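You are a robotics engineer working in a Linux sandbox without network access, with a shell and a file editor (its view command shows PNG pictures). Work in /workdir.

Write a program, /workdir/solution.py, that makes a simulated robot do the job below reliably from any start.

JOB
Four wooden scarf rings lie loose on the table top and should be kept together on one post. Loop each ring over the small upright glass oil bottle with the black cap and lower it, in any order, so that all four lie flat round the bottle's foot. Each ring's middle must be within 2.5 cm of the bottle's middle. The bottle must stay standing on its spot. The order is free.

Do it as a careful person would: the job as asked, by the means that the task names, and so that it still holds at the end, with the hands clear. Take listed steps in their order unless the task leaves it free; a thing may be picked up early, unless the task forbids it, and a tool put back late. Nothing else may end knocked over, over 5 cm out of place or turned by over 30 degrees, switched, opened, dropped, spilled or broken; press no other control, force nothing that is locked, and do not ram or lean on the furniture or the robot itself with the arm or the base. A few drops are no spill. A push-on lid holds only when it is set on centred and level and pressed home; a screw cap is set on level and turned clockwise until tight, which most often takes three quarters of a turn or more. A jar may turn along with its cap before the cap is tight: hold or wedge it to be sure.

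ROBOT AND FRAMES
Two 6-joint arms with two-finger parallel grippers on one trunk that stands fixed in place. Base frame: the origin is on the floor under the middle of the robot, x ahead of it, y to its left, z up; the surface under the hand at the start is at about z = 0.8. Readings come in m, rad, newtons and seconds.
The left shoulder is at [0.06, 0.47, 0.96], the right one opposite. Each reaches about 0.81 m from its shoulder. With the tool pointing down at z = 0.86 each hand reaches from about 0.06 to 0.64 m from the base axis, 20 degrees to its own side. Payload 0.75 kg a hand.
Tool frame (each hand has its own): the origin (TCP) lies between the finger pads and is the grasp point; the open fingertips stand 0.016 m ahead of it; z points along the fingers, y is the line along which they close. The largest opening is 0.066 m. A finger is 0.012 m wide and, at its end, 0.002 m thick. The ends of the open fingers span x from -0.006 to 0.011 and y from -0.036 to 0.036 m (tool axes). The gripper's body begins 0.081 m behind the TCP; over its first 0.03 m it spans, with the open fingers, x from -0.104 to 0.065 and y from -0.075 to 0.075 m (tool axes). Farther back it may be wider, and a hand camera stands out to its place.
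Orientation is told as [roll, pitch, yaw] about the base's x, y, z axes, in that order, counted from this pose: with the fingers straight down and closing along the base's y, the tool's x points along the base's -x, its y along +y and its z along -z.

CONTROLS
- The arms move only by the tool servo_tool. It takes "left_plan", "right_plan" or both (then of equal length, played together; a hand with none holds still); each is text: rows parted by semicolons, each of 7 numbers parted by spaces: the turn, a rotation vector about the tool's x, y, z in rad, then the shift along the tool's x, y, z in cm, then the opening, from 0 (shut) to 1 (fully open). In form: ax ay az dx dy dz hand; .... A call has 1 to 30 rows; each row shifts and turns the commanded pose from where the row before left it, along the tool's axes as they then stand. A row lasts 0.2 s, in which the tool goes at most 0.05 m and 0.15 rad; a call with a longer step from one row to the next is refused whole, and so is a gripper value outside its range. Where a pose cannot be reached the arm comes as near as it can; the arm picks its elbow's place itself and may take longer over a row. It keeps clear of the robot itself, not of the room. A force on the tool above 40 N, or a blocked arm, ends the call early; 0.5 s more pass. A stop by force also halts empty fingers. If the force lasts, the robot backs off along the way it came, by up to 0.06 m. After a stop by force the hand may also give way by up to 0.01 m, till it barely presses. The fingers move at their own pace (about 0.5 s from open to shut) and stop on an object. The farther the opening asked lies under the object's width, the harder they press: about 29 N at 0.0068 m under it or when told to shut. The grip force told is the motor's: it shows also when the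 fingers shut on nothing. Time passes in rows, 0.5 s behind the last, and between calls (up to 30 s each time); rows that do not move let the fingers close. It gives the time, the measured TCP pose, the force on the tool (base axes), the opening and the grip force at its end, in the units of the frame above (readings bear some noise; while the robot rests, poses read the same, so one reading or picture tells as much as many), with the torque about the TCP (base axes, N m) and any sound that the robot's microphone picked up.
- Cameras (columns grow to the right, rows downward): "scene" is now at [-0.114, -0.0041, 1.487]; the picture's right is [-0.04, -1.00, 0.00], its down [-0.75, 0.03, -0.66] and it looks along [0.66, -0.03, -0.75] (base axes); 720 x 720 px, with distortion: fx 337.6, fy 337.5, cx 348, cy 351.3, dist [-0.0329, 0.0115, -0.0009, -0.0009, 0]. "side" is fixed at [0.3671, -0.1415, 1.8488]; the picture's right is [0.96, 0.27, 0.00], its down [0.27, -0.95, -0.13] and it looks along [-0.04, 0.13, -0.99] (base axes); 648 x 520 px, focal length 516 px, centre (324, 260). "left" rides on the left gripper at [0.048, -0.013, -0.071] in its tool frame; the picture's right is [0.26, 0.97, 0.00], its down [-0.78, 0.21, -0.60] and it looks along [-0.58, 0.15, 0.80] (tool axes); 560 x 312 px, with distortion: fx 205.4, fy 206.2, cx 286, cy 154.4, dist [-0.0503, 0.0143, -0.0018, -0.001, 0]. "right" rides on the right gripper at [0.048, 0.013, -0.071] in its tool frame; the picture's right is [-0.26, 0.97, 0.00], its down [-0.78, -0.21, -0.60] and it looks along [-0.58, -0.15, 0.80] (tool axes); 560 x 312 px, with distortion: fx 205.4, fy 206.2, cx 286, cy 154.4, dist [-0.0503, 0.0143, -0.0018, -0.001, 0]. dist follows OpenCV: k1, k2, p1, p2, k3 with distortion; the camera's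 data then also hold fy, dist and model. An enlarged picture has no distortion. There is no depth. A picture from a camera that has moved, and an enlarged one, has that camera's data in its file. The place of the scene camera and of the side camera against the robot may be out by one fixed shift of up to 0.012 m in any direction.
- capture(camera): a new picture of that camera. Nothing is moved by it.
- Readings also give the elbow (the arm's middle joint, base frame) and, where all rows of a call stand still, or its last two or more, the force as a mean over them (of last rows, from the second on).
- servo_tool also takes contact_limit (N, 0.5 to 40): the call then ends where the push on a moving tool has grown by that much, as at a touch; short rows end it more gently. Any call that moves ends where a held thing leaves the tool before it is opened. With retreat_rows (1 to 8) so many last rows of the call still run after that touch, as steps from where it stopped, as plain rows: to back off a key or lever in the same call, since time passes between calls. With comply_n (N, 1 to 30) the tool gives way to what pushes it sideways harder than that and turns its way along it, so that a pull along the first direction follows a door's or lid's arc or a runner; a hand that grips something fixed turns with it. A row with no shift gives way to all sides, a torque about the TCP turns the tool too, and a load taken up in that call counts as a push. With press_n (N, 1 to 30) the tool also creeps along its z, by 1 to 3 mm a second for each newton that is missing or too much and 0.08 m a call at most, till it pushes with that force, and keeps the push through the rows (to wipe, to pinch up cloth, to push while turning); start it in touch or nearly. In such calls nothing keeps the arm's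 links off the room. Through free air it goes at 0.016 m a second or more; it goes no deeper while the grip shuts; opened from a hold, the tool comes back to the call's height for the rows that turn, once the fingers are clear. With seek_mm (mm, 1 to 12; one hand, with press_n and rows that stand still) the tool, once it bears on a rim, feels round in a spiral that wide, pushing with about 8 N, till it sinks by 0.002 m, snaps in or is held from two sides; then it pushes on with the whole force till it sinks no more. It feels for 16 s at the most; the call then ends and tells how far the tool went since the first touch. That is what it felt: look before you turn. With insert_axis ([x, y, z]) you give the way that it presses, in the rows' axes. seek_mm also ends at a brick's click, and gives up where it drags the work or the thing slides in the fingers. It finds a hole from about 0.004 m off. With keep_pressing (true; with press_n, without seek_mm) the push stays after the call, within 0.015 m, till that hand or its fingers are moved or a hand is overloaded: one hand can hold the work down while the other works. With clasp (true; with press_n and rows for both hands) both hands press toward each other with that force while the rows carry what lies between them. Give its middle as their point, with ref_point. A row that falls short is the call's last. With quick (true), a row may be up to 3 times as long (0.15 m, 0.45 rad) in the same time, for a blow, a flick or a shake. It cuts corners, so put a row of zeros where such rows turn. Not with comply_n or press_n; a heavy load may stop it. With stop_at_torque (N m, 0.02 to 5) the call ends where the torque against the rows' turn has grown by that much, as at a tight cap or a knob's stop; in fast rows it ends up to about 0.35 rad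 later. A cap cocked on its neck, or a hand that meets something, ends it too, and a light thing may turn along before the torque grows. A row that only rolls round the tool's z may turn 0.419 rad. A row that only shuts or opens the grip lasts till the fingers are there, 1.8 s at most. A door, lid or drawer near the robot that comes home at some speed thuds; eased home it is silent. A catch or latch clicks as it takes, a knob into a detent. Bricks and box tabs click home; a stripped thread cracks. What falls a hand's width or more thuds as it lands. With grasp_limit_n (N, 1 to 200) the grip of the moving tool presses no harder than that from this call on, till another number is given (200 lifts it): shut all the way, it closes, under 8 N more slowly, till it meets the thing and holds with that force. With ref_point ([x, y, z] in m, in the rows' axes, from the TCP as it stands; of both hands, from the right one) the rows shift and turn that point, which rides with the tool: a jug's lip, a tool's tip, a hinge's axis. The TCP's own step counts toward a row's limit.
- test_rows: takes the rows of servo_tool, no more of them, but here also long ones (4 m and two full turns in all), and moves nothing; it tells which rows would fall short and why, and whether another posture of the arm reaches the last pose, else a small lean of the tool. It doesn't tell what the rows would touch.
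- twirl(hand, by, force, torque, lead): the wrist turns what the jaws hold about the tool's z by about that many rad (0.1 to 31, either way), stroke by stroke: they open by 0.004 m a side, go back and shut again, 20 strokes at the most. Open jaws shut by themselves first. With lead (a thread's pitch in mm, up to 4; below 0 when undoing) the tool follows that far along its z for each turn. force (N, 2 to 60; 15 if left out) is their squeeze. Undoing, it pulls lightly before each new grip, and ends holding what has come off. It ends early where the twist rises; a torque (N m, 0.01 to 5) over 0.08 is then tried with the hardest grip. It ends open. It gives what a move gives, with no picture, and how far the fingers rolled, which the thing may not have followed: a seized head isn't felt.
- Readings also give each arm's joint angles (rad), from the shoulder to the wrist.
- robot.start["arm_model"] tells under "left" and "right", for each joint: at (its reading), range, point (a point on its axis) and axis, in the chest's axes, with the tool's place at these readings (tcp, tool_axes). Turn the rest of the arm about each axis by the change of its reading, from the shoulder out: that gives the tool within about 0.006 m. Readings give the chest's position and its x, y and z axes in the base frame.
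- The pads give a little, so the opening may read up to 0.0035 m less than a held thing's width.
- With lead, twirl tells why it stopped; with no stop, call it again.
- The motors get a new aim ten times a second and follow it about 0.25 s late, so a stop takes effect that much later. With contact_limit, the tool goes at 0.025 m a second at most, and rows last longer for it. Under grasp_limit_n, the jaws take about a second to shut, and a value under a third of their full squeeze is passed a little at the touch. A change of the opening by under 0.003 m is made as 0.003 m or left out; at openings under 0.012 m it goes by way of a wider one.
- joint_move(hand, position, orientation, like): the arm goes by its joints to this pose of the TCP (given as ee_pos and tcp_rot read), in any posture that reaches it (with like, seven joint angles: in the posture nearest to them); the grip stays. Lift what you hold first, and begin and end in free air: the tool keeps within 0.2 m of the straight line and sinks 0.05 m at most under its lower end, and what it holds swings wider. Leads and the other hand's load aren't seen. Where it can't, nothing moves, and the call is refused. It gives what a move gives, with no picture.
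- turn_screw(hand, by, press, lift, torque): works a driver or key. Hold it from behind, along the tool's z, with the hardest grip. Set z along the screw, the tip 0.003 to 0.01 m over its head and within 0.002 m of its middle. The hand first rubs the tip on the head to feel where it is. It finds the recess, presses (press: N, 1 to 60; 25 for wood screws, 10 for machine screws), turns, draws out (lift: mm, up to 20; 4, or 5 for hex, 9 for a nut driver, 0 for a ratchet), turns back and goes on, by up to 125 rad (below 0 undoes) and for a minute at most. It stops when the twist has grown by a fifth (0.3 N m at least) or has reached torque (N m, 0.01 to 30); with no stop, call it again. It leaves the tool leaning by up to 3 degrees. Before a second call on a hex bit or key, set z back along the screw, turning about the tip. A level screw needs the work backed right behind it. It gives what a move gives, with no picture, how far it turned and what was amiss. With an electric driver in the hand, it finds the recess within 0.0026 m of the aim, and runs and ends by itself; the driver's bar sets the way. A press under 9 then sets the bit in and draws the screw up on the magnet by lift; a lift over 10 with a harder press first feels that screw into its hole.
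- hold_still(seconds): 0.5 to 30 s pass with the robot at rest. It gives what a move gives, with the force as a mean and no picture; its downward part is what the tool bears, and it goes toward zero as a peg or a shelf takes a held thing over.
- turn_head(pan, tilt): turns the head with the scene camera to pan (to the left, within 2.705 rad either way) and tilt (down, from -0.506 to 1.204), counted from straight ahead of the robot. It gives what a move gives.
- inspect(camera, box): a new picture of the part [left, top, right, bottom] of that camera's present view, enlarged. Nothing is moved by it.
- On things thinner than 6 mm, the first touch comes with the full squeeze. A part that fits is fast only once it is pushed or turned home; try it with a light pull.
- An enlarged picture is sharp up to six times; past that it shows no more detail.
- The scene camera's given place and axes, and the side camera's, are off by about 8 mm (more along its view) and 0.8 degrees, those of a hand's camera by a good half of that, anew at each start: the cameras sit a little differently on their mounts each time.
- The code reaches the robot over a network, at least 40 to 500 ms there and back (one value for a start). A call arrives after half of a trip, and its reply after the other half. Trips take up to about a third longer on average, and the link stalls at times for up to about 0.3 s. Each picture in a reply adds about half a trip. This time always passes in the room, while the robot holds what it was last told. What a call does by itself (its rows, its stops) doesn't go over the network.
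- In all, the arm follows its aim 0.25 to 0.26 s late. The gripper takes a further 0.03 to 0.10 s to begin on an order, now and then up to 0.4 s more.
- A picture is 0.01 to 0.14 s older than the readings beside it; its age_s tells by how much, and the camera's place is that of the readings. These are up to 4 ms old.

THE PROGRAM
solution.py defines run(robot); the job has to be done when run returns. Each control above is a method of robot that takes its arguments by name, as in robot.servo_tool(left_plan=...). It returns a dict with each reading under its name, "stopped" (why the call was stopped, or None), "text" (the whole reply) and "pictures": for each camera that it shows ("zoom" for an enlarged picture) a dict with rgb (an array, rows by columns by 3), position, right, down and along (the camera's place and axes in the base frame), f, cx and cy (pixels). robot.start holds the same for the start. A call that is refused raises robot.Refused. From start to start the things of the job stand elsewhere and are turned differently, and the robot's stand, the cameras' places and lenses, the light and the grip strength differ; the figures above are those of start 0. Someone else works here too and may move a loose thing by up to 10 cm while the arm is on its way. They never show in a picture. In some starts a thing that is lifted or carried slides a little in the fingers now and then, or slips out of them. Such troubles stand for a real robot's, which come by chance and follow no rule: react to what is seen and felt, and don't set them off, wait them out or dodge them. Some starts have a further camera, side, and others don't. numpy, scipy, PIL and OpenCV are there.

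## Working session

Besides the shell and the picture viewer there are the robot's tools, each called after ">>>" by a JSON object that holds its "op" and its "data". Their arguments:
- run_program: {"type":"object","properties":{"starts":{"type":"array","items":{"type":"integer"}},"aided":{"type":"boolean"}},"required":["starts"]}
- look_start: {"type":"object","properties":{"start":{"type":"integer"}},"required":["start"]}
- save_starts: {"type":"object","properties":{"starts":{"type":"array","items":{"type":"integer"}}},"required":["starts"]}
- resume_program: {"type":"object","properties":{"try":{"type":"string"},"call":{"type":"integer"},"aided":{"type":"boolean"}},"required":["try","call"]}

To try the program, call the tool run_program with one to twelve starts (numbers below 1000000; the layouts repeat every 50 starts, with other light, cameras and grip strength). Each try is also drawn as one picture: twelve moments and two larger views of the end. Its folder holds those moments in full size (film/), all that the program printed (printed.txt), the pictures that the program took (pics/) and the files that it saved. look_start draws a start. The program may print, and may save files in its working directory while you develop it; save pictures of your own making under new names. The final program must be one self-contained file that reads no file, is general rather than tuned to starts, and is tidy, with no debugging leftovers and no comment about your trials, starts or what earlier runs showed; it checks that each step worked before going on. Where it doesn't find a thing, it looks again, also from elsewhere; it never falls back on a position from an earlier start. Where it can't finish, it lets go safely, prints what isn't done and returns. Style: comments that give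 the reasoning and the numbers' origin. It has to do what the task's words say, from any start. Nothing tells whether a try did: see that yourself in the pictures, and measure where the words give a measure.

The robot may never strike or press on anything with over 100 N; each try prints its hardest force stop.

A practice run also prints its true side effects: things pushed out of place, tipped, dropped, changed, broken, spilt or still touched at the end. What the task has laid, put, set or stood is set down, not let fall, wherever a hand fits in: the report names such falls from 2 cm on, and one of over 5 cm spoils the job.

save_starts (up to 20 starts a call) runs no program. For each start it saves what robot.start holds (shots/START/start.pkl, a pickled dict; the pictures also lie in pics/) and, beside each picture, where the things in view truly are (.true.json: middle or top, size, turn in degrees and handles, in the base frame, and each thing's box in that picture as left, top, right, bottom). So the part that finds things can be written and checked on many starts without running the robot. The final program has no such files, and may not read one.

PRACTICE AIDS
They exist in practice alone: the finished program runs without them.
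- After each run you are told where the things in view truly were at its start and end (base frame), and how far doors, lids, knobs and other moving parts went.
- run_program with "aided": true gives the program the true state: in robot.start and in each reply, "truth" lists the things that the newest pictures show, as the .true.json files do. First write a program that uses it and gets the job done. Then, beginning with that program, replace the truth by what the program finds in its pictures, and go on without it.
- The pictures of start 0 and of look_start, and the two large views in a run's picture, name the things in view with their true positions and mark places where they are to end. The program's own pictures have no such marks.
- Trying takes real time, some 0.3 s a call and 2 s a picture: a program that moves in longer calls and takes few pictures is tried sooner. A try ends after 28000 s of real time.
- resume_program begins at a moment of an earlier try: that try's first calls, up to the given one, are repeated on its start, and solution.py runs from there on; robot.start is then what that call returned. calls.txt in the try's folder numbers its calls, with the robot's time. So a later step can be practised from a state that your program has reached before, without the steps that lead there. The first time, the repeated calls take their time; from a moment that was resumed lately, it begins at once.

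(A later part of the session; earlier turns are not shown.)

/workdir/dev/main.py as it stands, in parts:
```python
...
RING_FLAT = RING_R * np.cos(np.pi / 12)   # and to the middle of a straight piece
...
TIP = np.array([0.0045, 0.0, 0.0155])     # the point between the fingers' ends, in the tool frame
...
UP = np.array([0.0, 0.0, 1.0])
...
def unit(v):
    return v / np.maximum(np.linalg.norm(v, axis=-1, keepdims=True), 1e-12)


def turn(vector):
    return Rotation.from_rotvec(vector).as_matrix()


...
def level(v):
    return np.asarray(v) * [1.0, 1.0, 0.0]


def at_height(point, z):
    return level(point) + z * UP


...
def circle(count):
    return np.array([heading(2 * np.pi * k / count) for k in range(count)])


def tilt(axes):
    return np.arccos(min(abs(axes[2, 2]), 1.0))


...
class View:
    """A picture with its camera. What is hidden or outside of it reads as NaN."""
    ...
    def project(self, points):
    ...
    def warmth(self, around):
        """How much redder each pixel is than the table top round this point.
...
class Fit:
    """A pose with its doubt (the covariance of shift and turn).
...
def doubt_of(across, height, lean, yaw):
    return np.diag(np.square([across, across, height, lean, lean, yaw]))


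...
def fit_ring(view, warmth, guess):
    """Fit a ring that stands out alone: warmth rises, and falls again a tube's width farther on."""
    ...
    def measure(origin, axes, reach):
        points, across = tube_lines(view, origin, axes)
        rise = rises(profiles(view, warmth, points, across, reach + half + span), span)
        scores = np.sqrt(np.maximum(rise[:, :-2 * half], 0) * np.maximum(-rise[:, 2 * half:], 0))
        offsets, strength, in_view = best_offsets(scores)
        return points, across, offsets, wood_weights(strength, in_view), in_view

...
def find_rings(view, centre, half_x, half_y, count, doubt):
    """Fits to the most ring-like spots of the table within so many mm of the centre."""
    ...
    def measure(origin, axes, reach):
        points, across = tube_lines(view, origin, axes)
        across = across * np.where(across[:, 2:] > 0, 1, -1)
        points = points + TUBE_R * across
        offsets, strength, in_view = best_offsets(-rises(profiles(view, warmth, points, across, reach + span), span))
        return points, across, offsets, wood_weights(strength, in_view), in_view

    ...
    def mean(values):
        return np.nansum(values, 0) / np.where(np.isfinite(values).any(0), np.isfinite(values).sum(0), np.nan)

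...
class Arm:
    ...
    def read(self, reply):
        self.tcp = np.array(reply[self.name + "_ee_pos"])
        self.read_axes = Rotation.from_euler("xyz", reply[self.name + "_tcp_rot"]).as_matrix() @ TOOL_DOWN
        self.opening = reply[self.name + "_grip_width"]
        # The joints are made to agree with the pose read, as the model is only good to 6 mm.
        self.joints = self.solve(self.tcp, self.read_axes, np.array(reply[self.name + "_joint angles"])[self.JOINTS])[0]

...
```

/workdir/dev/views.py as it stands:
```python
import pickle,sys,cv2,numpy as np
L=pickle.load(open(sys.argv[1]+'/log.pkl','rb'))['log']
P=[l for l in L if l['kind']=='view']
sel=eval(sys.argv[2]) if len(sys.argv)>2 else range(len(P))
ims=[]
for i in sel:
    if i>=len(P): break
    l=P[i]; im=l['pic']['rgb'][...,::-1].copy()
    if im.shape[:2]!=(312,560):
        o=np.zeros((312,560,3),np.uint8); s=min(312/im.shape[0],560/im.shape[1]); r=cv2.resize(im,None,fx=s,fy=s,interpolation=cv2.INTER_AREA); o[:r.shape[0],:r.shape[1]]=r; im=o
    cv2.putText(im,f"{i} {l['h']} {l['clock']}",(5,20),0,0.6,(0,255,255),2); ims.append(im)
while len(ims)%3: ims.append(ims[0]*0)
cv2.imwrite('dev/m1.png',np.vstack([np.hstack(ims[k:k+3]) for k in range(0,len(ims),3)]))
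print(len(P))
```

```bash
cd /workdir; grep -h -E '^  (touch|grip 0.0 |top|survey)|Start' runs/016_*/full.txt | cut -c1-200; grep -n -B22 -A3 'Starting afresh' runs/016_start34/full.txt | cut -c1-200
```

```text
  survey [0.5426 0.0178 0.8004] [[0.372, 0.054, 0.804], [0.511, 0.236, 0.804], [0.464, -0.088, 0.804], [0.595, -0.298, 0.804]] stacked 0 False
  top [ 2.4 -3.8 11.8] 0.7 0.26 0.5
  top [ 2.8  2.1 12.1] 1.4 0.15 0.75
  touch [ 0.1 -0.6 -0.2] [-12.4, 8.1, 4.7] [-12.4, 8.2, 7.3] 43.4
  grip 0.0 0.006 [ 0.1 -0.8  0.8] [-11.2, 8.5, 6.5]
  top [0.1 1.7 3.6] 0.4 0.99 0.67
  survey [0.5278 0.0176 0.8004] [[0.356, 0.054, 0.804], [0.448, -0.088, 0.804], [0.58, -0.298, 0.804]] stacked 1 True
  touch [ 0.1 -0.6  0.1] [-7.7, 13.2, 3.1] [-9.0, 12.8, 6.3] 87.0
  grip 0.0 0.0062 [-0.1 -0.1  0.6] [-8.6, 11.1, 5.6]
  top [ 0.1  1.2 11.7] 1.2 0.98 0.58
  survey [0.5275 0.0173 0.8004] [[0.448, -0.088, 0.804], [0.58, -0.298, 0.804]] stacked 2 True
  touch [-0.   0.5  1.8] [-9.9, -10.1, 4.5] [-9.3, -8.0, 6.5] 130.2
  grip 0.0 0.0062 [-0.3  0.2  0.5] [-10.0, -8.7, 5.1]
  top [ 1.  -2.1 17.4] 1.7 0.95 0.75
  survey [0.5279 0.0178 0.8004] [[0.579, -0.298, 0.804]] stacked 3 True
  touch [-0.1  0.8  0.4] [-14.3, -3.8, 3.4] [-13.8, -4.5, 5.3] 173.0
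  grip 0.0 0.0067 [0.4 0.7 1.1] [-11.0, -3.5, 5.4]
  top [-0.4 -1.5 24.2] 1.0 0.94 0.77
  survey [0.5285 0.0184 0.8003] [] stacked 4 True
  survey [0.5178 0.0325 0.7997] [[0.446, 0.243, 0.803], [0.333, -0.174, 0.803], [0.452, 0.134, 0.803], [0.406, -0.044, 0.803]] stacked 0 False
  top [ 1.6 -4.6 11.6] 0.7 0.21 0.6
  top [3.6 1.9 5.2] 1.7 0.21 0.56
  touch [ 0.1 -0.4  1.6] [2.5, 0.6, 5.8] [2.6, 2.2, 6.9] 40.4
  grip 0.0 0.0 [-0.4  1.2 -0.4] [1.9, 0.0, 7.0]
Starting afresh: the fingers did not shut on the ring
  survey [0.5244 0.0175 0.7997] [[0.452, 0.228, 0.803], [0.338, -0.194, 0.803], [0.458, 0.119, 0.803], [0.413, -0.059, 0.803]] stacked 0 True
  touch [ 0.2 -0.4  0.1] [-12.2, 9.3, 8.7] [-11.9, 8.3, 7.6] 64.1
  grip 0.0 0.0063 [ 0.  -0.5  1.1] [-6.4, 4.4, 4.7]
  top [-2.4  1.5  2.7] 1.4 0.92 0.69
  survey [0.5243 0.0175 0.7997] [[0.338, -0.194, 0.803], [0.458, 0.119, 0.803], [0.413, -0.059, 0.803]] stacked 1 True
  touch [-0.  -0.6  0.1] [-10.9, 9.9, 4.2] [-10.5, 10.5, 8.7] 103.2
  grip 0.0 0.0059 [-0.2 -1.7  1.2] [-11.3, 10.8, 4.7]
  top [-1.7  0.7 10.5] 1.7 0.91 0.71
  survey [0.5252 0.0176 0.7996] [[0.338, -0.194, 0.803], [0.412, -0.059, 0.803]] stacked 2 True
  touch [0.  0.1 0.6] [-9.9, -13.9, 1.1] [-9.8, -11.2, 5.5] 140.9
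  grip 0.0 0.0059 [0.1 1.9 0.4] [-7.8, -10.2, 3.5]
  top [ 1.1  0.  12.4] 2.4 0.82 0.58
  survey [0.5254 0.0177 0.7995] [[0.338, -0.194, 0.803]] stacked 2 True
  touch [-0.1 -0.2  0. ] [3.6, 0.5, 9.8] [2.5, 1.1, 6.8] 180.5
  grip 0.0 0.0066 [-0.1 -0.6  0.4] [5.1, 0.9, 5.6]
  top [-1.5 -1.2 23.4] 1.7 0.9 0.54
  survey [0.5253 0.0177 0.7995] [] stacked 4 True
  survey [0.4898 0.0686 0.7994] [[0.342, -0.081, 0.803], [0.32, 0.062, 0.803], [0.439, -0.245, 0.803], [0.527, 0.237, 0.803]] stacked 0 False
  top [ 3.2 -3.2 11.8] 0.7 0.17 0.75
  top [ 4.1  1.4 11.8] 0.6 0.19 0.67
  touch [-0.2  0.9  0.4] [-10.3, -4.8, 4.2] [-11.0, -4.9, 7.0] 40.3
  grip 0.0 0.0064 [-0.4  1.2  1. ] [-8.9, -3.4, 5.4]
  top [-0.6 -0.6  3.9] 1.4 0.94 0.69
  survey [0.479  0.0704 0.7995] [[0.309, 0.063, 0.803], [0.331, -0.08, 0.803], [0.516, 0.238, 0.803]] stacked 1 True
  touch [-0.1 -0.  -0. ] [1.4, 3.2, 7.8] [0.0, 1.9, 7.1] 81.5
  grip 0.0 0.0064 [-0.4 -0.4  0.4] [3.4, 3.9, 6.9]
  top [-0.9 -0.3 11.5] 0.8 0.93 0.67
  survey [0.478  0.0703 0.7996] [[0.309, 0.063, 0.803], [0.516, 0.238, 0.803]] stacked 2 True
  touch [-0.1 -1.1  1.8] [-6.8, 11.0, 3.4] [-5.3, 9.5, 5.6] 122.3
  grip 0.0 0.0064 [ 0.4 -0.6  0.3] [-6.2, 8.1, 4.7]
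  top [-1.6  1.7 18.3] 0.4 0.94 0.77
  survey [0.4784 0.0705 0.7995] [[0.516, 0.238, 0.803]] stacked 3 True
  touch [ 0.1 -0.2  1.7] [-8.0, 4.1, 4.9] [-5.3, 2.4, 4.7] 159.7
  grip 0.0 0.0058 [ 0.4 -1.1  0.1] [-1.7, 1.4, 5.3]
  top [-2.   1.9 23.9] 1.1 0.94 0.79
  survey [0.4784 0.0705 0.7995] [] stacked 4 True
20-  bottle [0.5231 0.0141 0.795 ] 0.61 0.93 ring off 
21-  top [3.6 1.9 5.2] 1.7 0.21 0.56
22-     28.5 right to [ 0.3801 -0.47    1.0301] err [ 2.   2.4 -3.2] [ 1.4 -0.2 -0. ] q [-0.04 -0.3   1.97  0.05  1.22  1.59] F [0.9, 2.5, -8.7] w 0.0182 
23- == ring [ 0.339 -0.19   0.803] right True 45
24-     31.9 right to [ 0.3205 -0.2086  0.918 ] err [-2.2 -5.3 -2.9] [-1.2  0.2 -0. ] q [ 0.76 -0.05  2.11  0.01  0.83  1.61] F [-8.8, -8.8, -1.0] w 0.0182 
25-    view 4
26-  rings [ 0.3293 -0.1995  0.8026] t1 m0.73 s1.00; [ 0.3754 -0.226   0.8042] t0 m0.13 s0.73
27-     33.9 right to [ 0.3083 -0.2254  0.862 ] err [-0.7  3.3  1.9] [ 0.1 -0.2  0.1] q [ 0.74 -0.    2.26  0.09  0.61  1.42] F [1.4, 2.9, 6.9] w 0.0182 
28-    view 5
29-  ring [ 0.335  -0.1945  0.8069] 0.82 0.79
30-     35.5 right to [ 0.3139 -0.2203  0.8311] err [ 0.  -0.7 -1.5] [ 0.3 -0.   0.1] q [0.73 0.13 2.22 0.12 0.58 1.39] F [-8.2, -4.8, 2.6] w 0.0182 
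31-    view 6
32-  ring [ 0.3349 -0.1942  0.8074] 0.83 0.54
33-     36.8 right to [ 0.3162 -0.2166  0.8161] err [ 0.8 -1.5 -0.2] [-0.  -0.1 -0.1] q [0.74 0.18 2.21 0.08 0.56 1.43] F [-7.9, -9.0, 3.9] w 0.0182 
34-    view 7
35-  ring [ 0.3347 -0.195   0.8066] 0.79 0.52
36-     38.9 right to [ 0.3175 -0.2156  0.8066] err [ 0.2 -0.   1.9] [0.  0.2 0.3] q [0.74 0.2  2.21 0.09 0.53 1.43] F [2.5, 0.6, 5.8] w 0.0182 
37-  touch [ 0.1 -0.4  1.6] [2.5, 0.6, 5.8] [2.6, 2.2, 6.9] 40.4
38-  grip 0.0 0.0 [-0.4  1.2 -0.4] [1.9, 0.0, 7.0]
39-  grip 0.018 0.0182 [ 0.1 -0.5  0.9] [1.2, -0.4, 3.4]
40-     45.0 right to [ 0.3133 -0.2211  0.8354] err [-0.3  1.  -1.2] [0.  0.1 0.2] q [0.74 0.12 2.21 0.07 0.61 1.45] F [9.3, 9.7, -5.5] w 0.0182 
41-     47.0 right to [ 0.3129 -0.2201  0.918 ] err [-1.2 -1.   0.7] [-0.1  0.5  0.1] q [ 0.74 -0.06  2.09  0.06  0.91  1.46] F [-1.1, 0.7, -10.4] w 0.0182 
42:Starting afresh: the fingers did not shut on the ring
43-     50.4 right to [ 0.3801 -0.47    1.0301] err [-0.3  2.9 -4. ] [ 1.   0.2 -0.2] q [ 0.01 -0.27  1.94 -0.03  1.28  1.65] F [-12.3, 0.9, -9.0] w 0.0182 
44-  found [0.5244 0.0175 0.7997] 0.69 1.0 [ 0.  -0.1  0. ]
45-  rings [0.4522 0.2279 0.8032] t2 m0.78 s1.00; [ 0.3376 -0.1943  0.8032] t3 m0.76 s1.00; [0.4578 0.119  0.8033] t3 m0.70 s1.00; [ 0.4124 -0.0592  0.8033] t3 m0.69 s1.00; [ 0.525  -0.486   0.8035] t
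```

```bash
cd /workdir; python3 dev/views.py runs/016_start34 "[2,3,4,5,6,7]"; python3 - <<'E'
import pickle
L=pickle.load(open('/workdir/runs/016_start34/log.pkl','rb'))['log']
for l in L:
    if l['kind']=='call' and 'press_n' in l['kw']: print(l['r']['text'][:700]); print('---'); break
E
sed -n 1,22p runs/016_start34/full.txt | cut -c1-200; cat runs/015_*/full.txt | grep -A1 touch0 | grep touch | paste - - | awk '{print}' | sed 's/  */ /g' | cut -c1-130
```

```text
52
clock: 40.4
left_ee_pos: [0.3805, 0.4781, 1.0494]
left_tcp_rot: [-0.255, 0.012, 1.616]
left_wrist_force: [4.4, -1.1, -1.7]
left_mean force: [4.67, -0.41, -1.45]
left_wrist_torque: [0.02, -0.09, 0.03]
left_grip_width: 0.0185
left_grasp_force: 0.1
left_joint angles: [-0.031, -0.291, 0.0, 1.936, 0.01, 1.243, 1.585]
left_elbow: [0.0309, 0.4689, 1.2641]
right_ee_pos: [0.3186, -0.2215, 0.8217]
right_tcp_rot: [0.203, 0.028, -0.756]
right_wrist_force: [2.6, 2.2, 6.9]
right_mean force: [2.41, 1.39, 6.13]
right_wrist_torque: [-0.29, 0.28, 0.09]
right_grip_width: 0.0182
right_grasp_force: 0.1
right_joint angles: [0.742, 0.204, 0.0, 2.21, 0.086, 0.529, 1.429]
right_elbow: [0.148, -0.3889, 1.2418]
right 
---
      4.8 left to [0.3801 0.47   1.0301] err [-2.6 -0.1 -3.7] [-0.8  0.6 -0.3] q [-0.03 -0.31  1.98  0.02  1.22  1.53] F [-0.4, -1.2, 6.6] w 0.0185 
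      9.2 right to [ 0.3801 -0.47    1.0301] err [-1.7 -0.6 -3.3] [1.  0.2 0.1] q [-0.03 -0.31  1.98  0.03  1.22  1.53] F [8.9, 0.4, 2.5] w 0.0182 
  found [0.5178 0.0325 0.7997] 0.68 1.0 [ 0. -0. -0.]
  rings [0.4459 0.243  0.8032] t2 m0.76 s1.00; [ 0.3332 -0.1744  0.8033] t3 m0.75 s1.00; [0.4515 0.1343 0.8033] t3 m0.71 s1.00; [ 0.406  -0.044   0.8033] t3 m0.67 s1.00; [ 0.519  -0.471   0.8035] t0 m
  rings [ 0.4065 -0.0436  0.803 ] t2 m0.94 s1.00
  survey [0.5178 0.0325 0.7997] [[0.446, 0.243, 0.803], [0.333, -0.174, 0.803], [0.452, 0.134, 0.803], [0.406, -0.044, 0.803]] stacked 0 False
     14.2 left to [0.4226 0.1166 0.98  ] err [ 2.5 -1.6 -2.2] [ 0.8 -0.3  0.5] q [ 0.77  0.24  1.54 -0.02  0.95  1.59] F [-7.9, 7.6, 0.2] w 0.0185 
    view 0
  found [0.5274 0.0263 0.7981] 0.92 0.96 [ 0.2  0.9 -0. ]
     15.9 left to [0.4818 0.0859 0.925 ] err [-0.4  1.3 -2.2] [-0.1  0.2 -0. ] q [0.72 0.49 1.33 0.04 0.91 1.51] F [-8.9, 7.4, 0.8] w 0.0185 
    view 1
  bottle [0.5251 0.0207 0.8002] 0.92 0.97 ring off 
  top [ 1.6 -4.6 11.6] 0.7 0.21 0.6
     19.6 left to [0.3801 0.47   1.0301] err [ 3.9  3.  -0.4] [-1.   0.2 -0.1] q [-0.03 -0.28  1.94  0.01  1.24  1.58] F [2.1, -1.8, -8.7] w 0.0185 
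     23.2 right to [ 0.4359 -0.0697  0.98  ] err [ 3.6 -1.2 -9.2] [-1.1  0.3 -0.6] q [ 0.8   0.39  1.33 -0.    1.02  1.55] F [-14.0, -15.9, -6.0] w 0.0182 
    view 2
  found [0.526  0.0145 0.7955] 0.66 0.91 [ 2.2 -0.3 -0. ]
     24.7 right to [ 0.4806 -0.0563  0.925 ] err [-1.6 -1.7  1. ] [-0.4  0.1  0.2] q [0.75 0.53 1.26 0.07 0.9  1.46] F [-15.2, -12.9, -3.1] w 0.0182 
    view 3
  bottle [0.5231 0.0141 0.795 ] 0.61 0.93 ring off 
  top [3.6 1.9 5.2] 1.7 0.21 0.56
     28.5 right to [ 0.3801 -0.47    1.0301] err [ 2.   2.4 -3.2] [ 1.4 -0.2 -0. ] q [-0.04 -0.3   1.97  0.05  1.22  1.59] F [0.9, 2.5, -8.7] w 0.0182 
 touch0 [-1.2 -0.9 -1.3] [-8.3, 7.2, 4.0] 38.6	 touch1 [-1.1 -1.6 0.5] [-10.5, 8.2, 12.7] 40.1 
 touch0 [-0.2 0.7 -1.3] [-8.9, -3.5, 4.4] 77.9	 touch1 [-0.8 0.9 1.6] [-13.5, -6.4, 9.9] 79.5 
 touch0 [ 0.1 -0.9 -0.7] [-8.1, -11.8, 3.1] 116.9	 touch1 [ 0.2 -0.5 -0.5] [-9.4, -16.4, 8.5] 118.5 
 touch0 [-1.2 -1.3 0.7] [-12.3, 12.5, 4.5] 154.5	 touch1 [-1.2 -2. 0.6] [-11.6, 11.1, 9.4] 156.0 
 touch0 [ 0.7 2.7 -0.6] [-5.2, -3.3, 5.8] 40.0	 touch1 [0.2 2.8 1.9] [-10.3, -9.8, 10.9] 41.6 
 touch0 [ 0. 0.9 -0.5] [0.0, 2.3, 8.4] 81.5	 touch1 [ 0. 0.9 -0.4] [0.4, 2.4, 7.1] 83.1 
 touch0 [0.4 0.9 0.2] [0.8, -0.2, 8.0] 121.8	 touch1 [0.4 0.9 0.3] [0.3, 0.0, 7.1] 123.4 
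 touch0 [-0.2 2.2 -0.2] [-13.0, -10.1, 3.3] 161.5	 touch1 [-0.7 2.9 1.4] [-18.0, -13.3, 9.9] 163.1 
 touch0 [-0.9 0.8 1. ] [-8.7, -7.7, 6.0] 44.7	 touch1 [-0.9 1.5 1.2] [-7.2, -5.5, 9.7] 46.5 
 touch0 [ 0.1 -2.2 0.5] [-5.2, 10.8, 4.9] 94.8	 touch1 [-0. -2.9 1.7] [-7.9, 11.6, 11.0] 96.5 
 touch0 [ 0.5 1.3 -0.5] [-10.6, -10.7, 3.5] 141.8	 touch1 [0.6 2.9 1.3] [-11.3, -12.0, 8.9] 143.6 
 touch0 [-1. 1.7 -1. ] [-19.7, 9.5, 7.3] 187.9	 touch1 [-1.2 1.1 -0.8] [-20.9, 9.9, 7.9] 189.7 
 touch0 [ 2. -4.1 -0.9] [-7.3, 5.1, 5.7] 47.9	 touch1 [ 2.3 -4.6 1. ] [-11.4, 7.4, 13.1] 49.8 
 touch0 [ 1. -1.1 -0.5] [-3.6, 9.5, 4.8] 101.0	 touch1 [ 1. -1.5 2.1] [-5.8, 14.3, 11.6] 103.1 
 touch0 [-0.6 1.1 0.4] [-8.0, -5.5, 4.1] 151.7	 touch1 [-1.1 1.8 1.5] [-10.3, -7.6, 9.5] 153.6 
 touch0 [ 0.6 2.2 -2.4] [-2.5, -1.7, 5.0] 204.1	 touch1 [0.5 2.1 1.1] [-8.8, -12.3, 7.8] 206.0 
 touch0 [-1.2 -0.1 -0.8] [-7.1, 7.6, 6.5] 38.4	 touch1 [-0.8 -0.8 0.4] [-8.7, 8.9, 10.9] 40.0 
 touch0 [ 0.6 -1.3 0.2] [-1.2, 1.5, 6.1] 78.6	 touch1 [ 0.5 -1.1 0.4] [-0.7, -1.7, 9.4] 80.2 
 touch0 [ 0.2 0.2 -0. ] [-10.3, -4.5, 6.6] 117.3	 touch1 [0.2 0.7 0.1] [-11.2, -5.8, 8.3] 118.8 
 touch0 [ 1. -1.8 -0.7] [-13.3, 8.2, 1.5] 156.1	 touch1 [ 0.9 -2.4 0.4] [-15.6, 10.1, 7.3] 157.7 
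 touch0 [-0.1 -1.6 0.1] [-6.2, 4.6, 4.4] 38.6	 touch1 [-0.3 -1.8 1.2] [-8.2, 7.0, 13.9] 40.2 
 touch0 [ 0.8 -0.4 0.1] [-8.5, 5.3, 4.6] 80.3	 touch1 [ 0.7 -0.8 0.8] [-12.3, 7.5, 9.8] 81.9 
 touch0 [-0.1 0.3 0.2] [-9.1, -5.9, 3.4] 120.1	 touch1 [0.2 0.5 0.9] [-14.2, -10.5, 9.8] 121.7 
 touch0 [-1.1 2.2 -0.8] [-15.1, -6.1, 1.1] 159.1	 touch1 [-1.2 2.5 1.2] [-19.6, -8.8, 6.7] 160.7 
 touch0 [-1. -1.3 -0.7] [-6.8, 7.2, 2.0] 55.0	 touch1 [-1.1 -1.1 0.2] [-9.3, 6.7, 11.4] 57.0 
 touch0 [-0.2 -1.7 -0.4] [-7.7, -6.3, 5.2] 115.2	 touch1 [-0.3 -0.9 0. ] [-9.1, -6.9, 10.3] 117.4 
 touch0 [-0.6 -2. 0.3] [-4.2, -2.5, 5.1] 175.8	 touch1 [-0.8 -1.5 0.7] [-7.4, -3.7, 10.1] 177.9 
 touch0 [ 0.5 -1.3 -0.9] [-13.5, 4.5, 3.6] 235.1	 touch1 [ 0.6 -2.1 0.1] [-18.3, 5.5, 8.7] 237.2 
 touch0 [-0.8 -0.1 -0.8] [-4.2, 9.5, 4.8] 51.1	 touch1 [-1. -1. 0.6] [-7.7, 10.9, 12.2] 53.0 
 touch0 [ 0.1 -2.6 -1.2] [-10.4, 6.4, 10.8] 103.9	 touch1 [ 0.2 -3.2 -1. ] [-13.7, 7.3, 10.3] 105.8 
 touch0 [-2. 1.6 -0.9] [-2.4, -4.2, 4.6] 158.5	 touch1 [-1.9 1.9 0.6] [-5.5, -11.7, 10.5] 160.4 
 touch0 [-0.7 0.7 0.2] [-12.6, -6.0, 3.3] 211.7	 touch1 [-0.6 2.2 2.7] [-18.1, -8.6, 9.2] 213.6 
 touch0 [-0.5 -0.2 -0.3] [2.5, -1.2, 7.0] 29.6	 touch1 [-0.4 -0.1 0.3] [-1.3, 3.0, 11.1] 31.2 
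 touch0 [ 0.5 0.9 -0.6] [5.2, -0.5, 11.8] 68.4	 touch1 [ 0.5 1.2 -0.8] [7.4, -1.2, 8.2] 70.0 
 touch0 [ 0.8 0.6 -0.5] [-7.6, -8.8, 3.8] 107.2	 touch1 [0.7 1.4 1. ] [-10.6, -12.2, 12.9] 108.8 
 touch0 [0.2 0.8 0.2] [-6.8, 11.9, 3.7] 142.9	 touch1 [0.1 0.1 0.6] [-7.2, 15.9, 9.4] 144.5 
 touch0 [ 0.3 -0.1 0.1] [-14.3, -7.4, 3.5] 181.3	 touch1 [0.2 0.5 0.7] [-18.2, -10.9, 8.8] 182.8 
 touch0 [ 0.5 -0.6 0.4] [-5.2, 11.9, 3.8] 217.6	 touch1 [ 0.8 -2. 0.9] [-7.5, 17.0, 9.4] 219.1 
 touch0 [ 0.9 0.4 -1.4] [-8.1, -8.0, 5.0] 39.3	 touch1 [0.4 1. 1.4] [-8.9, -7.9, 5.7] 40.9 
 touch0 [-1.2 -0.8 -1.7] [-5.2, 6.8, 4.7] 80.3	 touch1 [-1. -0.4 0.7] [-8.0, 9.7, 9.9] 81.9 
 touch0 [ 0.5 -0.5 -0.2] [-5.9, 13.7, 2.4] 121.0	 touch1 [ 0.3 -0.7 1.5] [-7.4, 17.4, 10.0] 122.6 
 touch0 [-0.7 0.1 0.2] [-12.4, -12.2, 4.5] 161.2	 touch1 [-0.6 1.4 0.4] [-13.2, -14.0, 7.5] 162.8 
 touch0 [-1.2 -0.2 0.5] [-9.5, -7.1, 4.7] 37.9	 touch1 [-1.3 0.4 0.6] [-12.6, -9.3, 7.5] 39.4 
 touch0 [0.6 0.5 0.4] [-5.0, 10.1, 4.8] 78.0	 touch1 [ 0.2 -0.3 1.8] [-7.0, 16.1, 10.8] 79.6 
 touch0 [-0.6 -1.4 -0.2] [-11.9, 6.7, 2.4] 116.4	 touch1 [-0.6 -1.3 0.7] [-15.1, 7.9, 10.3] 117.9 
 touch0 [0.2 1.6 0.7] [-8.3, -12.6, 1.8] 155.0	 touch1 [0.3 2. 1.4] [-12.1, -14.6, 11.0] 156.6 
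 touch0 [ 1.1 -0.2 -0.4] [2.6, 0.6, 7.7] 46.2	 touch1 [1.3 0.2 0.9] [-0.1, 2.3, 14.6] 48.0 
 touch0 [-1.2 -0.1 -1.4] [-6.4, -7.9, 5.4] 97.0	 touch1 [-1.4 0.7 1. ] [-8.7, -10.8, 12.6] 98.9 
 touch0 [ 0.4 2.9 -0.9] [-4.6, -3.0, 6.1] 147.6	 touch1 [0.2 3.1 1.2] [-8.6, -7.0, 11.5] 149.4 
 touch0 [-1.2 -0.2 0.2] [-10.7, 7.7, 3.7] 197.7	 touch1 [-1.2 -1.1 0.8] [-12.2, 9.6, 9.6] 199.5 
```

View /workdir/dev/m1.png

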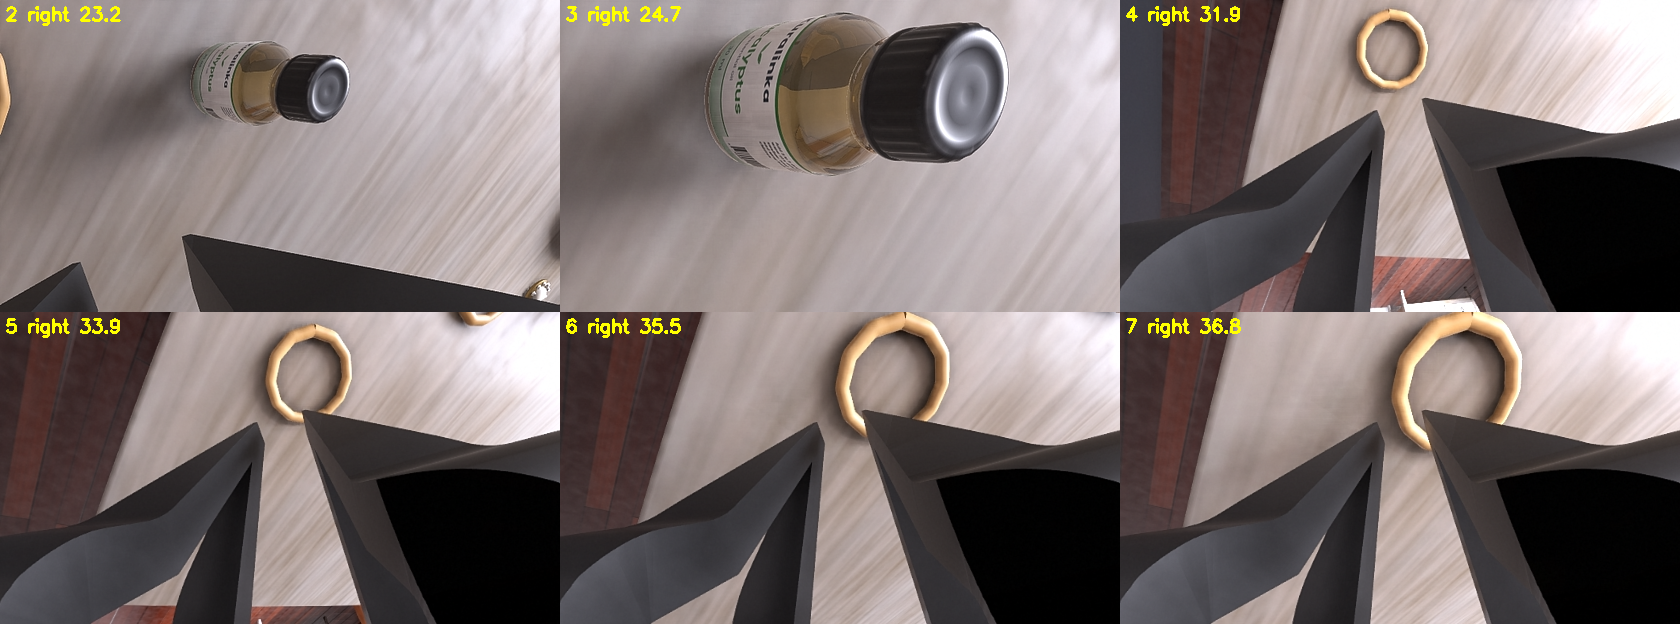

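```bash
cd /workdir; grep -n -E '== ring|^  ring |touch|grip|held' runs/016_start34/full.txt | cut -c1-170 | grep -v 'XXX' | awk 'BEGIN{n=0} /== ring/{n=0} /held/{n++; if(n>1) next} {print}'; tail -48 runs/016_start34/full.txt | cut -c1-200 | sed -n 1,22p
```

```text
23: == ring [ 0.339 -0.19   0.803] right True 45
29:  ring [ 0.335  -0.1945  0.8069] 0.82 0.79
32:  ring [ 0.3349 -0.1942  0.8074] 0.83 0.54
35:  ring [ 0.3347 -0.195   0.8066] 0.79 0.52
37:  touch [ 0.1 -0.4  1.6] [2.5, 0.6, 5.8] [2.6, 2.2, 6.9] 40.4
38:  grip 0.0 0.0 [-0.4  1.2 -0.4] [1.9, 0.0, 7.0]
39:  grip 0.018 0.0182 [ 0.1 -0.5  0.9] [1.2, -0.4, 3.4]
48: == ring [0.452 0.228 0.803] left True -45
54:  ring [0.4526 0.2379 0.8022] 0.86 0.77
57:  ring [0.4526 0.2371 0.8009] 0.88 0.62
60:  ring [0.4531 0.2366 0.8006] 0.9 0.48
62:  touch [ 0.2 -0.4  0.1] [-12.2, 9.3, 8.7] [-11.9, 8.3, 7.6] 64.1
63:  grip 0.0 0.0063 [ 0.  -0.5  1.1] [-6.4, 4.4, 4.7]
66:  held 0.0059 [ -0.  -25.    9.4] [ 0.8 -3.1  1.2] [ 1.8  1.5 -1.7] 0.85 0.46
88:  grip 0.012 0.0122 [ 0.1 -0.2  0.2] [5.9, -4.9, 1.0]
101: == ring [0.458 0.119 0.803] left True -45
107:  ring [0.457  0.1271 0.8013] 0.92 0.77
110:  ring [0.4578 0.126  0.8012] 0.96 0.56
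113:  ring [0.4581 0.1257 0.8027] 0.98 0.58
115:  touch [-0.  -0.6  0.1] [-10.9, 9.9, 4.2] [-10.5, 10.5, 8.7] 103.2
116:  grip 0.0 0.0059 [-0.2 -1.7  1.2] [-11.3, 10.8, 4.7]
119:  held 0.0059 [  0.2 -25.6   5.7] [ 1.1 -1.  -0.3] [ 1.1 -0.5 -2.1] 0.98 0.44
141:  grip 0.012 0.0119 [-0.2  0.3  0.8] [-6.4, 4.6, 5.0]
152: == ring [ 0.412 -0.059  0.803] right True 45
158:  ring [ 0.4096 -0.0666  0.8039] 0.85 0.79
161:  ring [ 0.4118 -0.0654  0.8029] 0.82 0.56
164:  ring [ 0.4122 -0.065   0.8028] 0.79 0.52
166:  touch [0.  0.1 0.6] [-9.9, -13.9, 1.1] [-9.8, -11.2, 5.5] 140.9
167:  grip 0.0 0.0059 [0.1 1.9 0.4] [-7.8, -10.2, 3.5]
170:  held 0.0059 [-0.9 25.1  6. ] [-1.2  2.4 -0.6] [-1.3  0.1 -2.9] 0.72 0.44
192:  grip 0.012 0.0119 [ 0.8 -0.3  1.5] [-20.3, -18.5, 0.8]
203: == ring [ 0.338 -0.194  0.803] right True 105
209:  ring [ 0.3308 -0.1994  0.8063] 0.72 0.81
212:  ring [ 0.3319 -0.1988  0.8054] 0.7 0.6
215:  ring [ 0.3326 -0.1981  0.8045] 0.74 0.56
217:  touch [-0.1 -0.2  0. ] [3.6, 0.5, 9.8] [2.5, 1.1, 6.8] 180.5
218:  grip 0.0 0.0066 [-0.1 -0.6  0.4] [5.1, 0.9, 5.6]
221:  held 0.0063 [-0.1 25.3  7.7] [ 0.8 -0.4 -0.2] [ 0.8  1.2 -0.6] 0.86 0.4
243:  grip 0.012 0.0119 [-0.2  0.7  0.3] [0.1, -0.3, 3.4]
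    174.6 right to [ 0.3404 -0.2308  0.8659] err [ 0.5  1.7 -0.4] [0.1 0.1 0.3] q [0.54 0.18 2.   0.36 0.94 0.1 ] F [2.8, 2.4, 7.1] w 0.0182 
    view 42
  ring [ 0.3308 -0.1994  0.8063] 0.72 0.81
    176.1 right to [ 0.3405 -0.2313  0.8305] err [-0.   0.1 -0.4] [-0.2 -0.1 -0.1] q [0.54 0.24 2.06 0.41 0.81 0.01] F [4.0, 2.1, 6.4] w 0.0182 
    view 43
  ring [ 0.3319 -0.1988  0.8054] 0.7 0.6
    177.3 right to [ 0.3394 -0.227   0.8141] err [0.4 1.7 0.6] [ 0.4 -0.2  0.1] q [ 0.54  0.27  2.09  0.47  0.73 -0.02] F [4.2, 0.2, 6.6] w 0.0182 
    view 44
  ring [ 0.3326 -0.1981  0.8045] 0.74 0.56
    179.0 right to [ 0.3396 -0.224   0.8045] err [-1.2  0.4  1.6] [-0.1  0.3  0.2] q [ 0.55  0.3   2.1   0.49  0.71 -0.05] F [3.6, 0.5, 9.8] w 0.0178 
  touch [-0.1 -0.2  0. ] [3.6, 0.5, 9.8] [2.5, 1.1, 6.8] 180.5
  grip 0.0 0.0066 [-0.1 -0.6  0.4] [5.1, 0.9, 5.6]
    184.1 right to [ 0.3388 -0.2242  0.9225] err [ 1.1 -3.2 -1.1] [-0.1  0.3 -0. ] q [0.53 0.06 1.96 0.36 1.05 0.15] F [-0.4, -1.4, -9.6] w 0.0063 
    view 45
  held 0.0063 [-0.1 25.3  7.7] [ 0.8 -0.4 -0.2] [ 0.8  1.2 -0.6] 0.86 0.4
    187.7 right to [ 0.5084 -0.0055  0.9232] err [0.1 1.6 0.9] [-0.4  0.1 -0.2] q [0.79 0.85 0.69 0.04 1.21 1.57] F [-24.0, -25.7, -6.6] w 0.0059 
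    view 46
  held 0.0059 [-0.3 25.1  9.4] [-0.2 -0.2  1.8] [-5.6  0.4 -1.7] 0.82 0.42
  bottle [0.527  0.0137 0.8012] 0.74 0.68 ring off [ -0.3   1.9 124.5]
    189.6 right to [ 0.5078 -0.007   0.8968] err [-1.2  0.6  3.5] [ 0.1 -0.3 -0.1] q [0.78 0.82 0.82 0.05 1.1  1.56] F [24.9, 25.5, 1.4] w 0.0059 
    view 47
  held 0.0059 [-0.2 25.1  9.2] [ 0.1  0.  -0.2] [-0.7  0.1 -0.4] 0.77 0.4
```

```bash
cd /workdir; cat > dev/dbg.py <<'E'
import pickle,sys,cv2,numpy as np
exec(open('/workdir/dev/main.py').read())
np.set_printoptions(suppress=True,linewidth=200)
_fp=fit_pose
def fit_pose(measure,guess,reaches):
    last=[]
    def m(*a):
        r=measure(*a); last[:]=r; return r
    f=_fp(m,guess,reaches); f.debug=last; return f
def views(run):
    L=pickle.load(open(f'/workdir/runs/{run}/log.pkl','rb'))['log']
    return [l for l in L if l['kind']=='view']
def mk(l):
    v=View(l['pic'],l['eye'],l['axes']); v.hidden=l['hidden'].copy(); return v
def draw(v,f,im=None,s=3,crop=True):
    im=v.rgb[...,::-1].astype(np.uint8).copy() if im is None else im
    im=cv2.resize(im,None,fx=s,fy=s,interpolation=cv2.INTER_CUBIC)
    p,n,o,w,iv=f.debug
    P=(v.project(p)+0.5)*s; Q=(v.project(p+n*o[:,None])+0.5)*s
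    for a,b,ww,i,oo in zip(P,Q,w,iv,o):
        if i:
            cv2.circle(im,tuple(a.astype(int)),2,(255,0,0),-1)
            cv2.circle(im,tuple(b.astype(int)),3,(0,0,255) if ww<=0.3 else (0,255,0) if abs(oo)<0.0006 else (0,255,255),-1)
    if crop:
        lo=np.maximum(P.min(0)-40,0).astype(int); hi=(P.max(0)+40).astype(int); im=im[lo[1]:hi[1],lo[0]:hi[0]]
    return im
def montage(ims,cols=3,size=(500,500),name='/workdir/dev/m1.png'):
    out=[]
    for im in ims:
        s=min(size[0]/im.shape[1],size[1]/im.shape[0]); r=cv2.resize(im,None,fx=s,fy=s,interpolation=cv2.INTER_AREA)
        o=np.zeros((size[1],size[0],3),np.uint8); o[:r.shape[0],:r.shape[1]]=r[:size[1],:size[0]]; out.append(o)
    while len(out)%cols: out.append(out[0]*0)
    cv2.imwrite(name,np.vstack([np.hstack(out[k:k+cols]) for k in range(0,len(out),cols)]))
def gray(w): return cv2.cvtColor(np.clip(np.nan_to_num(w)*300+60,0,255).astype(np.uint8),cv2.COLOR_GRAY2BGR)
E
python3 - <<'E'
exec(open('/workdir/dev/dbg.py').read())
V=views('016_start34'); ims=[]
for i,c in ((7,[0.3347,-0.195,0.8066]),(43,[0.3319,-0.1988,0.8054]),(5,[0.335,-0.1945,0.8069])):
    v=mk(V[i]); c=np.array(c); w=v.warmth(c)
    f=max((fit_ring(v,w,Fit(c,turn(UP*y),doubt_of(.01,.01,.05,.2))) for y in np.radians([0,10,20])),key=Fit.merit)
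    print(f.origin,f.match,f.seen, np.degrees(tilt(f.axes)))
    ims+= [draw(v,f),draw(v,f,gray(w))]
montage(ims[::2]+ims[1::2])
E
```

```text
[ 0.33485011 -0.19499489  0.80671406] 0.8263287263441967 0.5208333333333334 0.41199232439324607
[ 0.33209801 -0.19777144  0.80481612] 0.6797782027645188 0.625 1.325832569628206
[ 0.33142527 -0.19795256  0.80402165] 0.8163058291992822 0.7916666666666666 3.677007227565976
```

View /workdir/dev/m1.png

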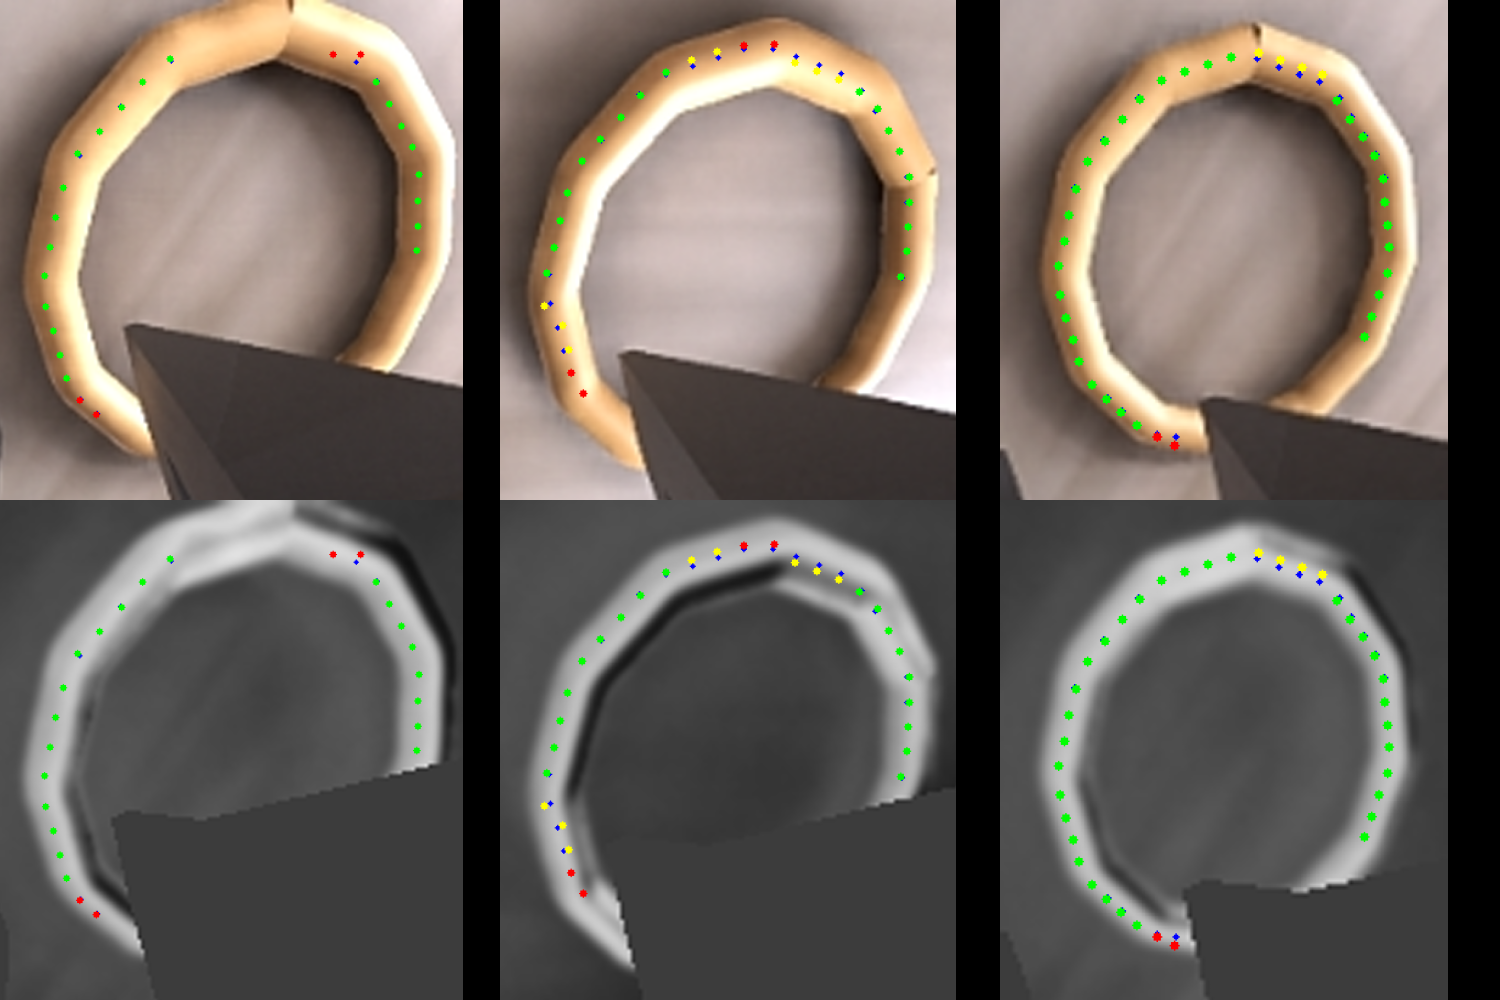

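```bash
cd /workdir; cat > dev/g1.py <<'E'
exec(open('/workdir/dev/dbg.py').read())
import glob,os
cases=[]
for d in sorted(glob.glob('/workdir/runs/01[2-9]*')):
    V=views(os.path.basename(d))
    for i,l in enumerate(V):
        if l['pic']['rgb'].shape[:2]!=(312,560) or 'dist' not in l['pic'] or not np.any(l['pic']['dist']): continue
        tip=l['tcp']+l['tool']@TIP; side=1 if l['h']=='left' else -1
        y=l['tool'][:,1]*-side; inward=unit(level(y))
        v=mk(l)
        if l['opening']>0.016 and tip[2]<0.87:
            c=at_height(tip+inward*(RING_FLAT+0.004),0.8035); kind='table'
            rs=find_rings(v,c,25,25,1,doubt_of(.02,.02,.08,.2))
            if not rs: continue
            f=rs[0]; around=f.origin
        elif 0.003<l['opening']<0.011:
            lean=np.radians(15); z=l['tool'][:,2]
            e=y*np.cos(lean)+z*np.sin(lean); n=y*np.sin(lean)-z*np.cos(lean)
            c=tip+RING_FLAT*e-0.002*z; R=np.c_[e,np.cross(n,e),n]@turn(UP*np.pi/12); kind='held' if tip[2]>0.88 else 'low'
            around=at_height(c,0.8); f=fit_ring(v,v.warmth(around),Fit(c,R,doubt_of(.004,.004,.1,.1)))
        else: continue
        cases.append(dict(run=os.path.basename(d),i=i,l=l,kind=kind,origin=f.origin,axes=f.axes,around=around,match=f.match))
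pickle.dump(cases,open('/workdir/dev/ringcases.pkl','wb'))
for k in ('table','held','low'):
    m=np.array([c['match'] for c in cases if c['kind']==k]); print(k,len(m),np.percentile(m,[0,1,5,25,50]).round(2))
import collections
g=collections.defaultdict(list)
for c in cases:
    if c['kind']!='low': g[c['run'],c['l']['h']].append(c['match'])
for k,v in sorted(g.items(),key=lambda kv:np.mean(kv[1]))[:12]:
    c=[c for c in cases if (c['run'],c['l']['h'])==k][0]; im=c['l']['pic']['rgb']
    print(k,np.mean(v).round(2),min(v).round(2),im.reshape(-1,3).max(0),np.percentile(im.reshape(-1,3),99.5,axis=0))
E
time python3 dev/g1.py
```

```text
table 420 [0.72 0.8  0.87 0.98 0.99]
held 404 [0. 0. 0. 0. 0.]
low 394 [0. 0. 0. 0. 0.]
('015_start25', 'right') 0.42 0.0 [255 255 255] [255. 250. 230.]
('012_start11', 'right') 0.44 0.0 [255 255 255] [232. 212. 197.]
('015_start26', 'left') 0.45 0.0 [244 234 235] [202. 181. 183.]
('012_start11', 'left') 0.45 0.0 [255 244 236] [237. 225. 216.]
('015_start22', 'right') 0.45 0.0 [223 229 231] [198. 167. 157.]
('012_start6', 'right') 0.46 0.0 [232 229 231] [182. 154. 149.]
('013_start13', 'left') 0.46 0.0 [253 250 248] [232.    228.405 228.   ]
('016_start34', 'left') 0.46 0.0 [255 255 255] [252. 249. 244.]
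('013_start11', 'left') 0.47 0.0 [255 236 229] [231. 219. 209.]
('016_start34', 'right') 0.48 0.0 [255 255 255] [255. 255. 255.]
('015_start31', 'right') 0.48 0.0 [255 233 215] [207. 177. 170.]
('015_start28', 'right') 0.49 0.0 [255 255 255] [255. 251. 242.]
real	0m14.268s
user	0m11.663s
sys	0m2.715s
```

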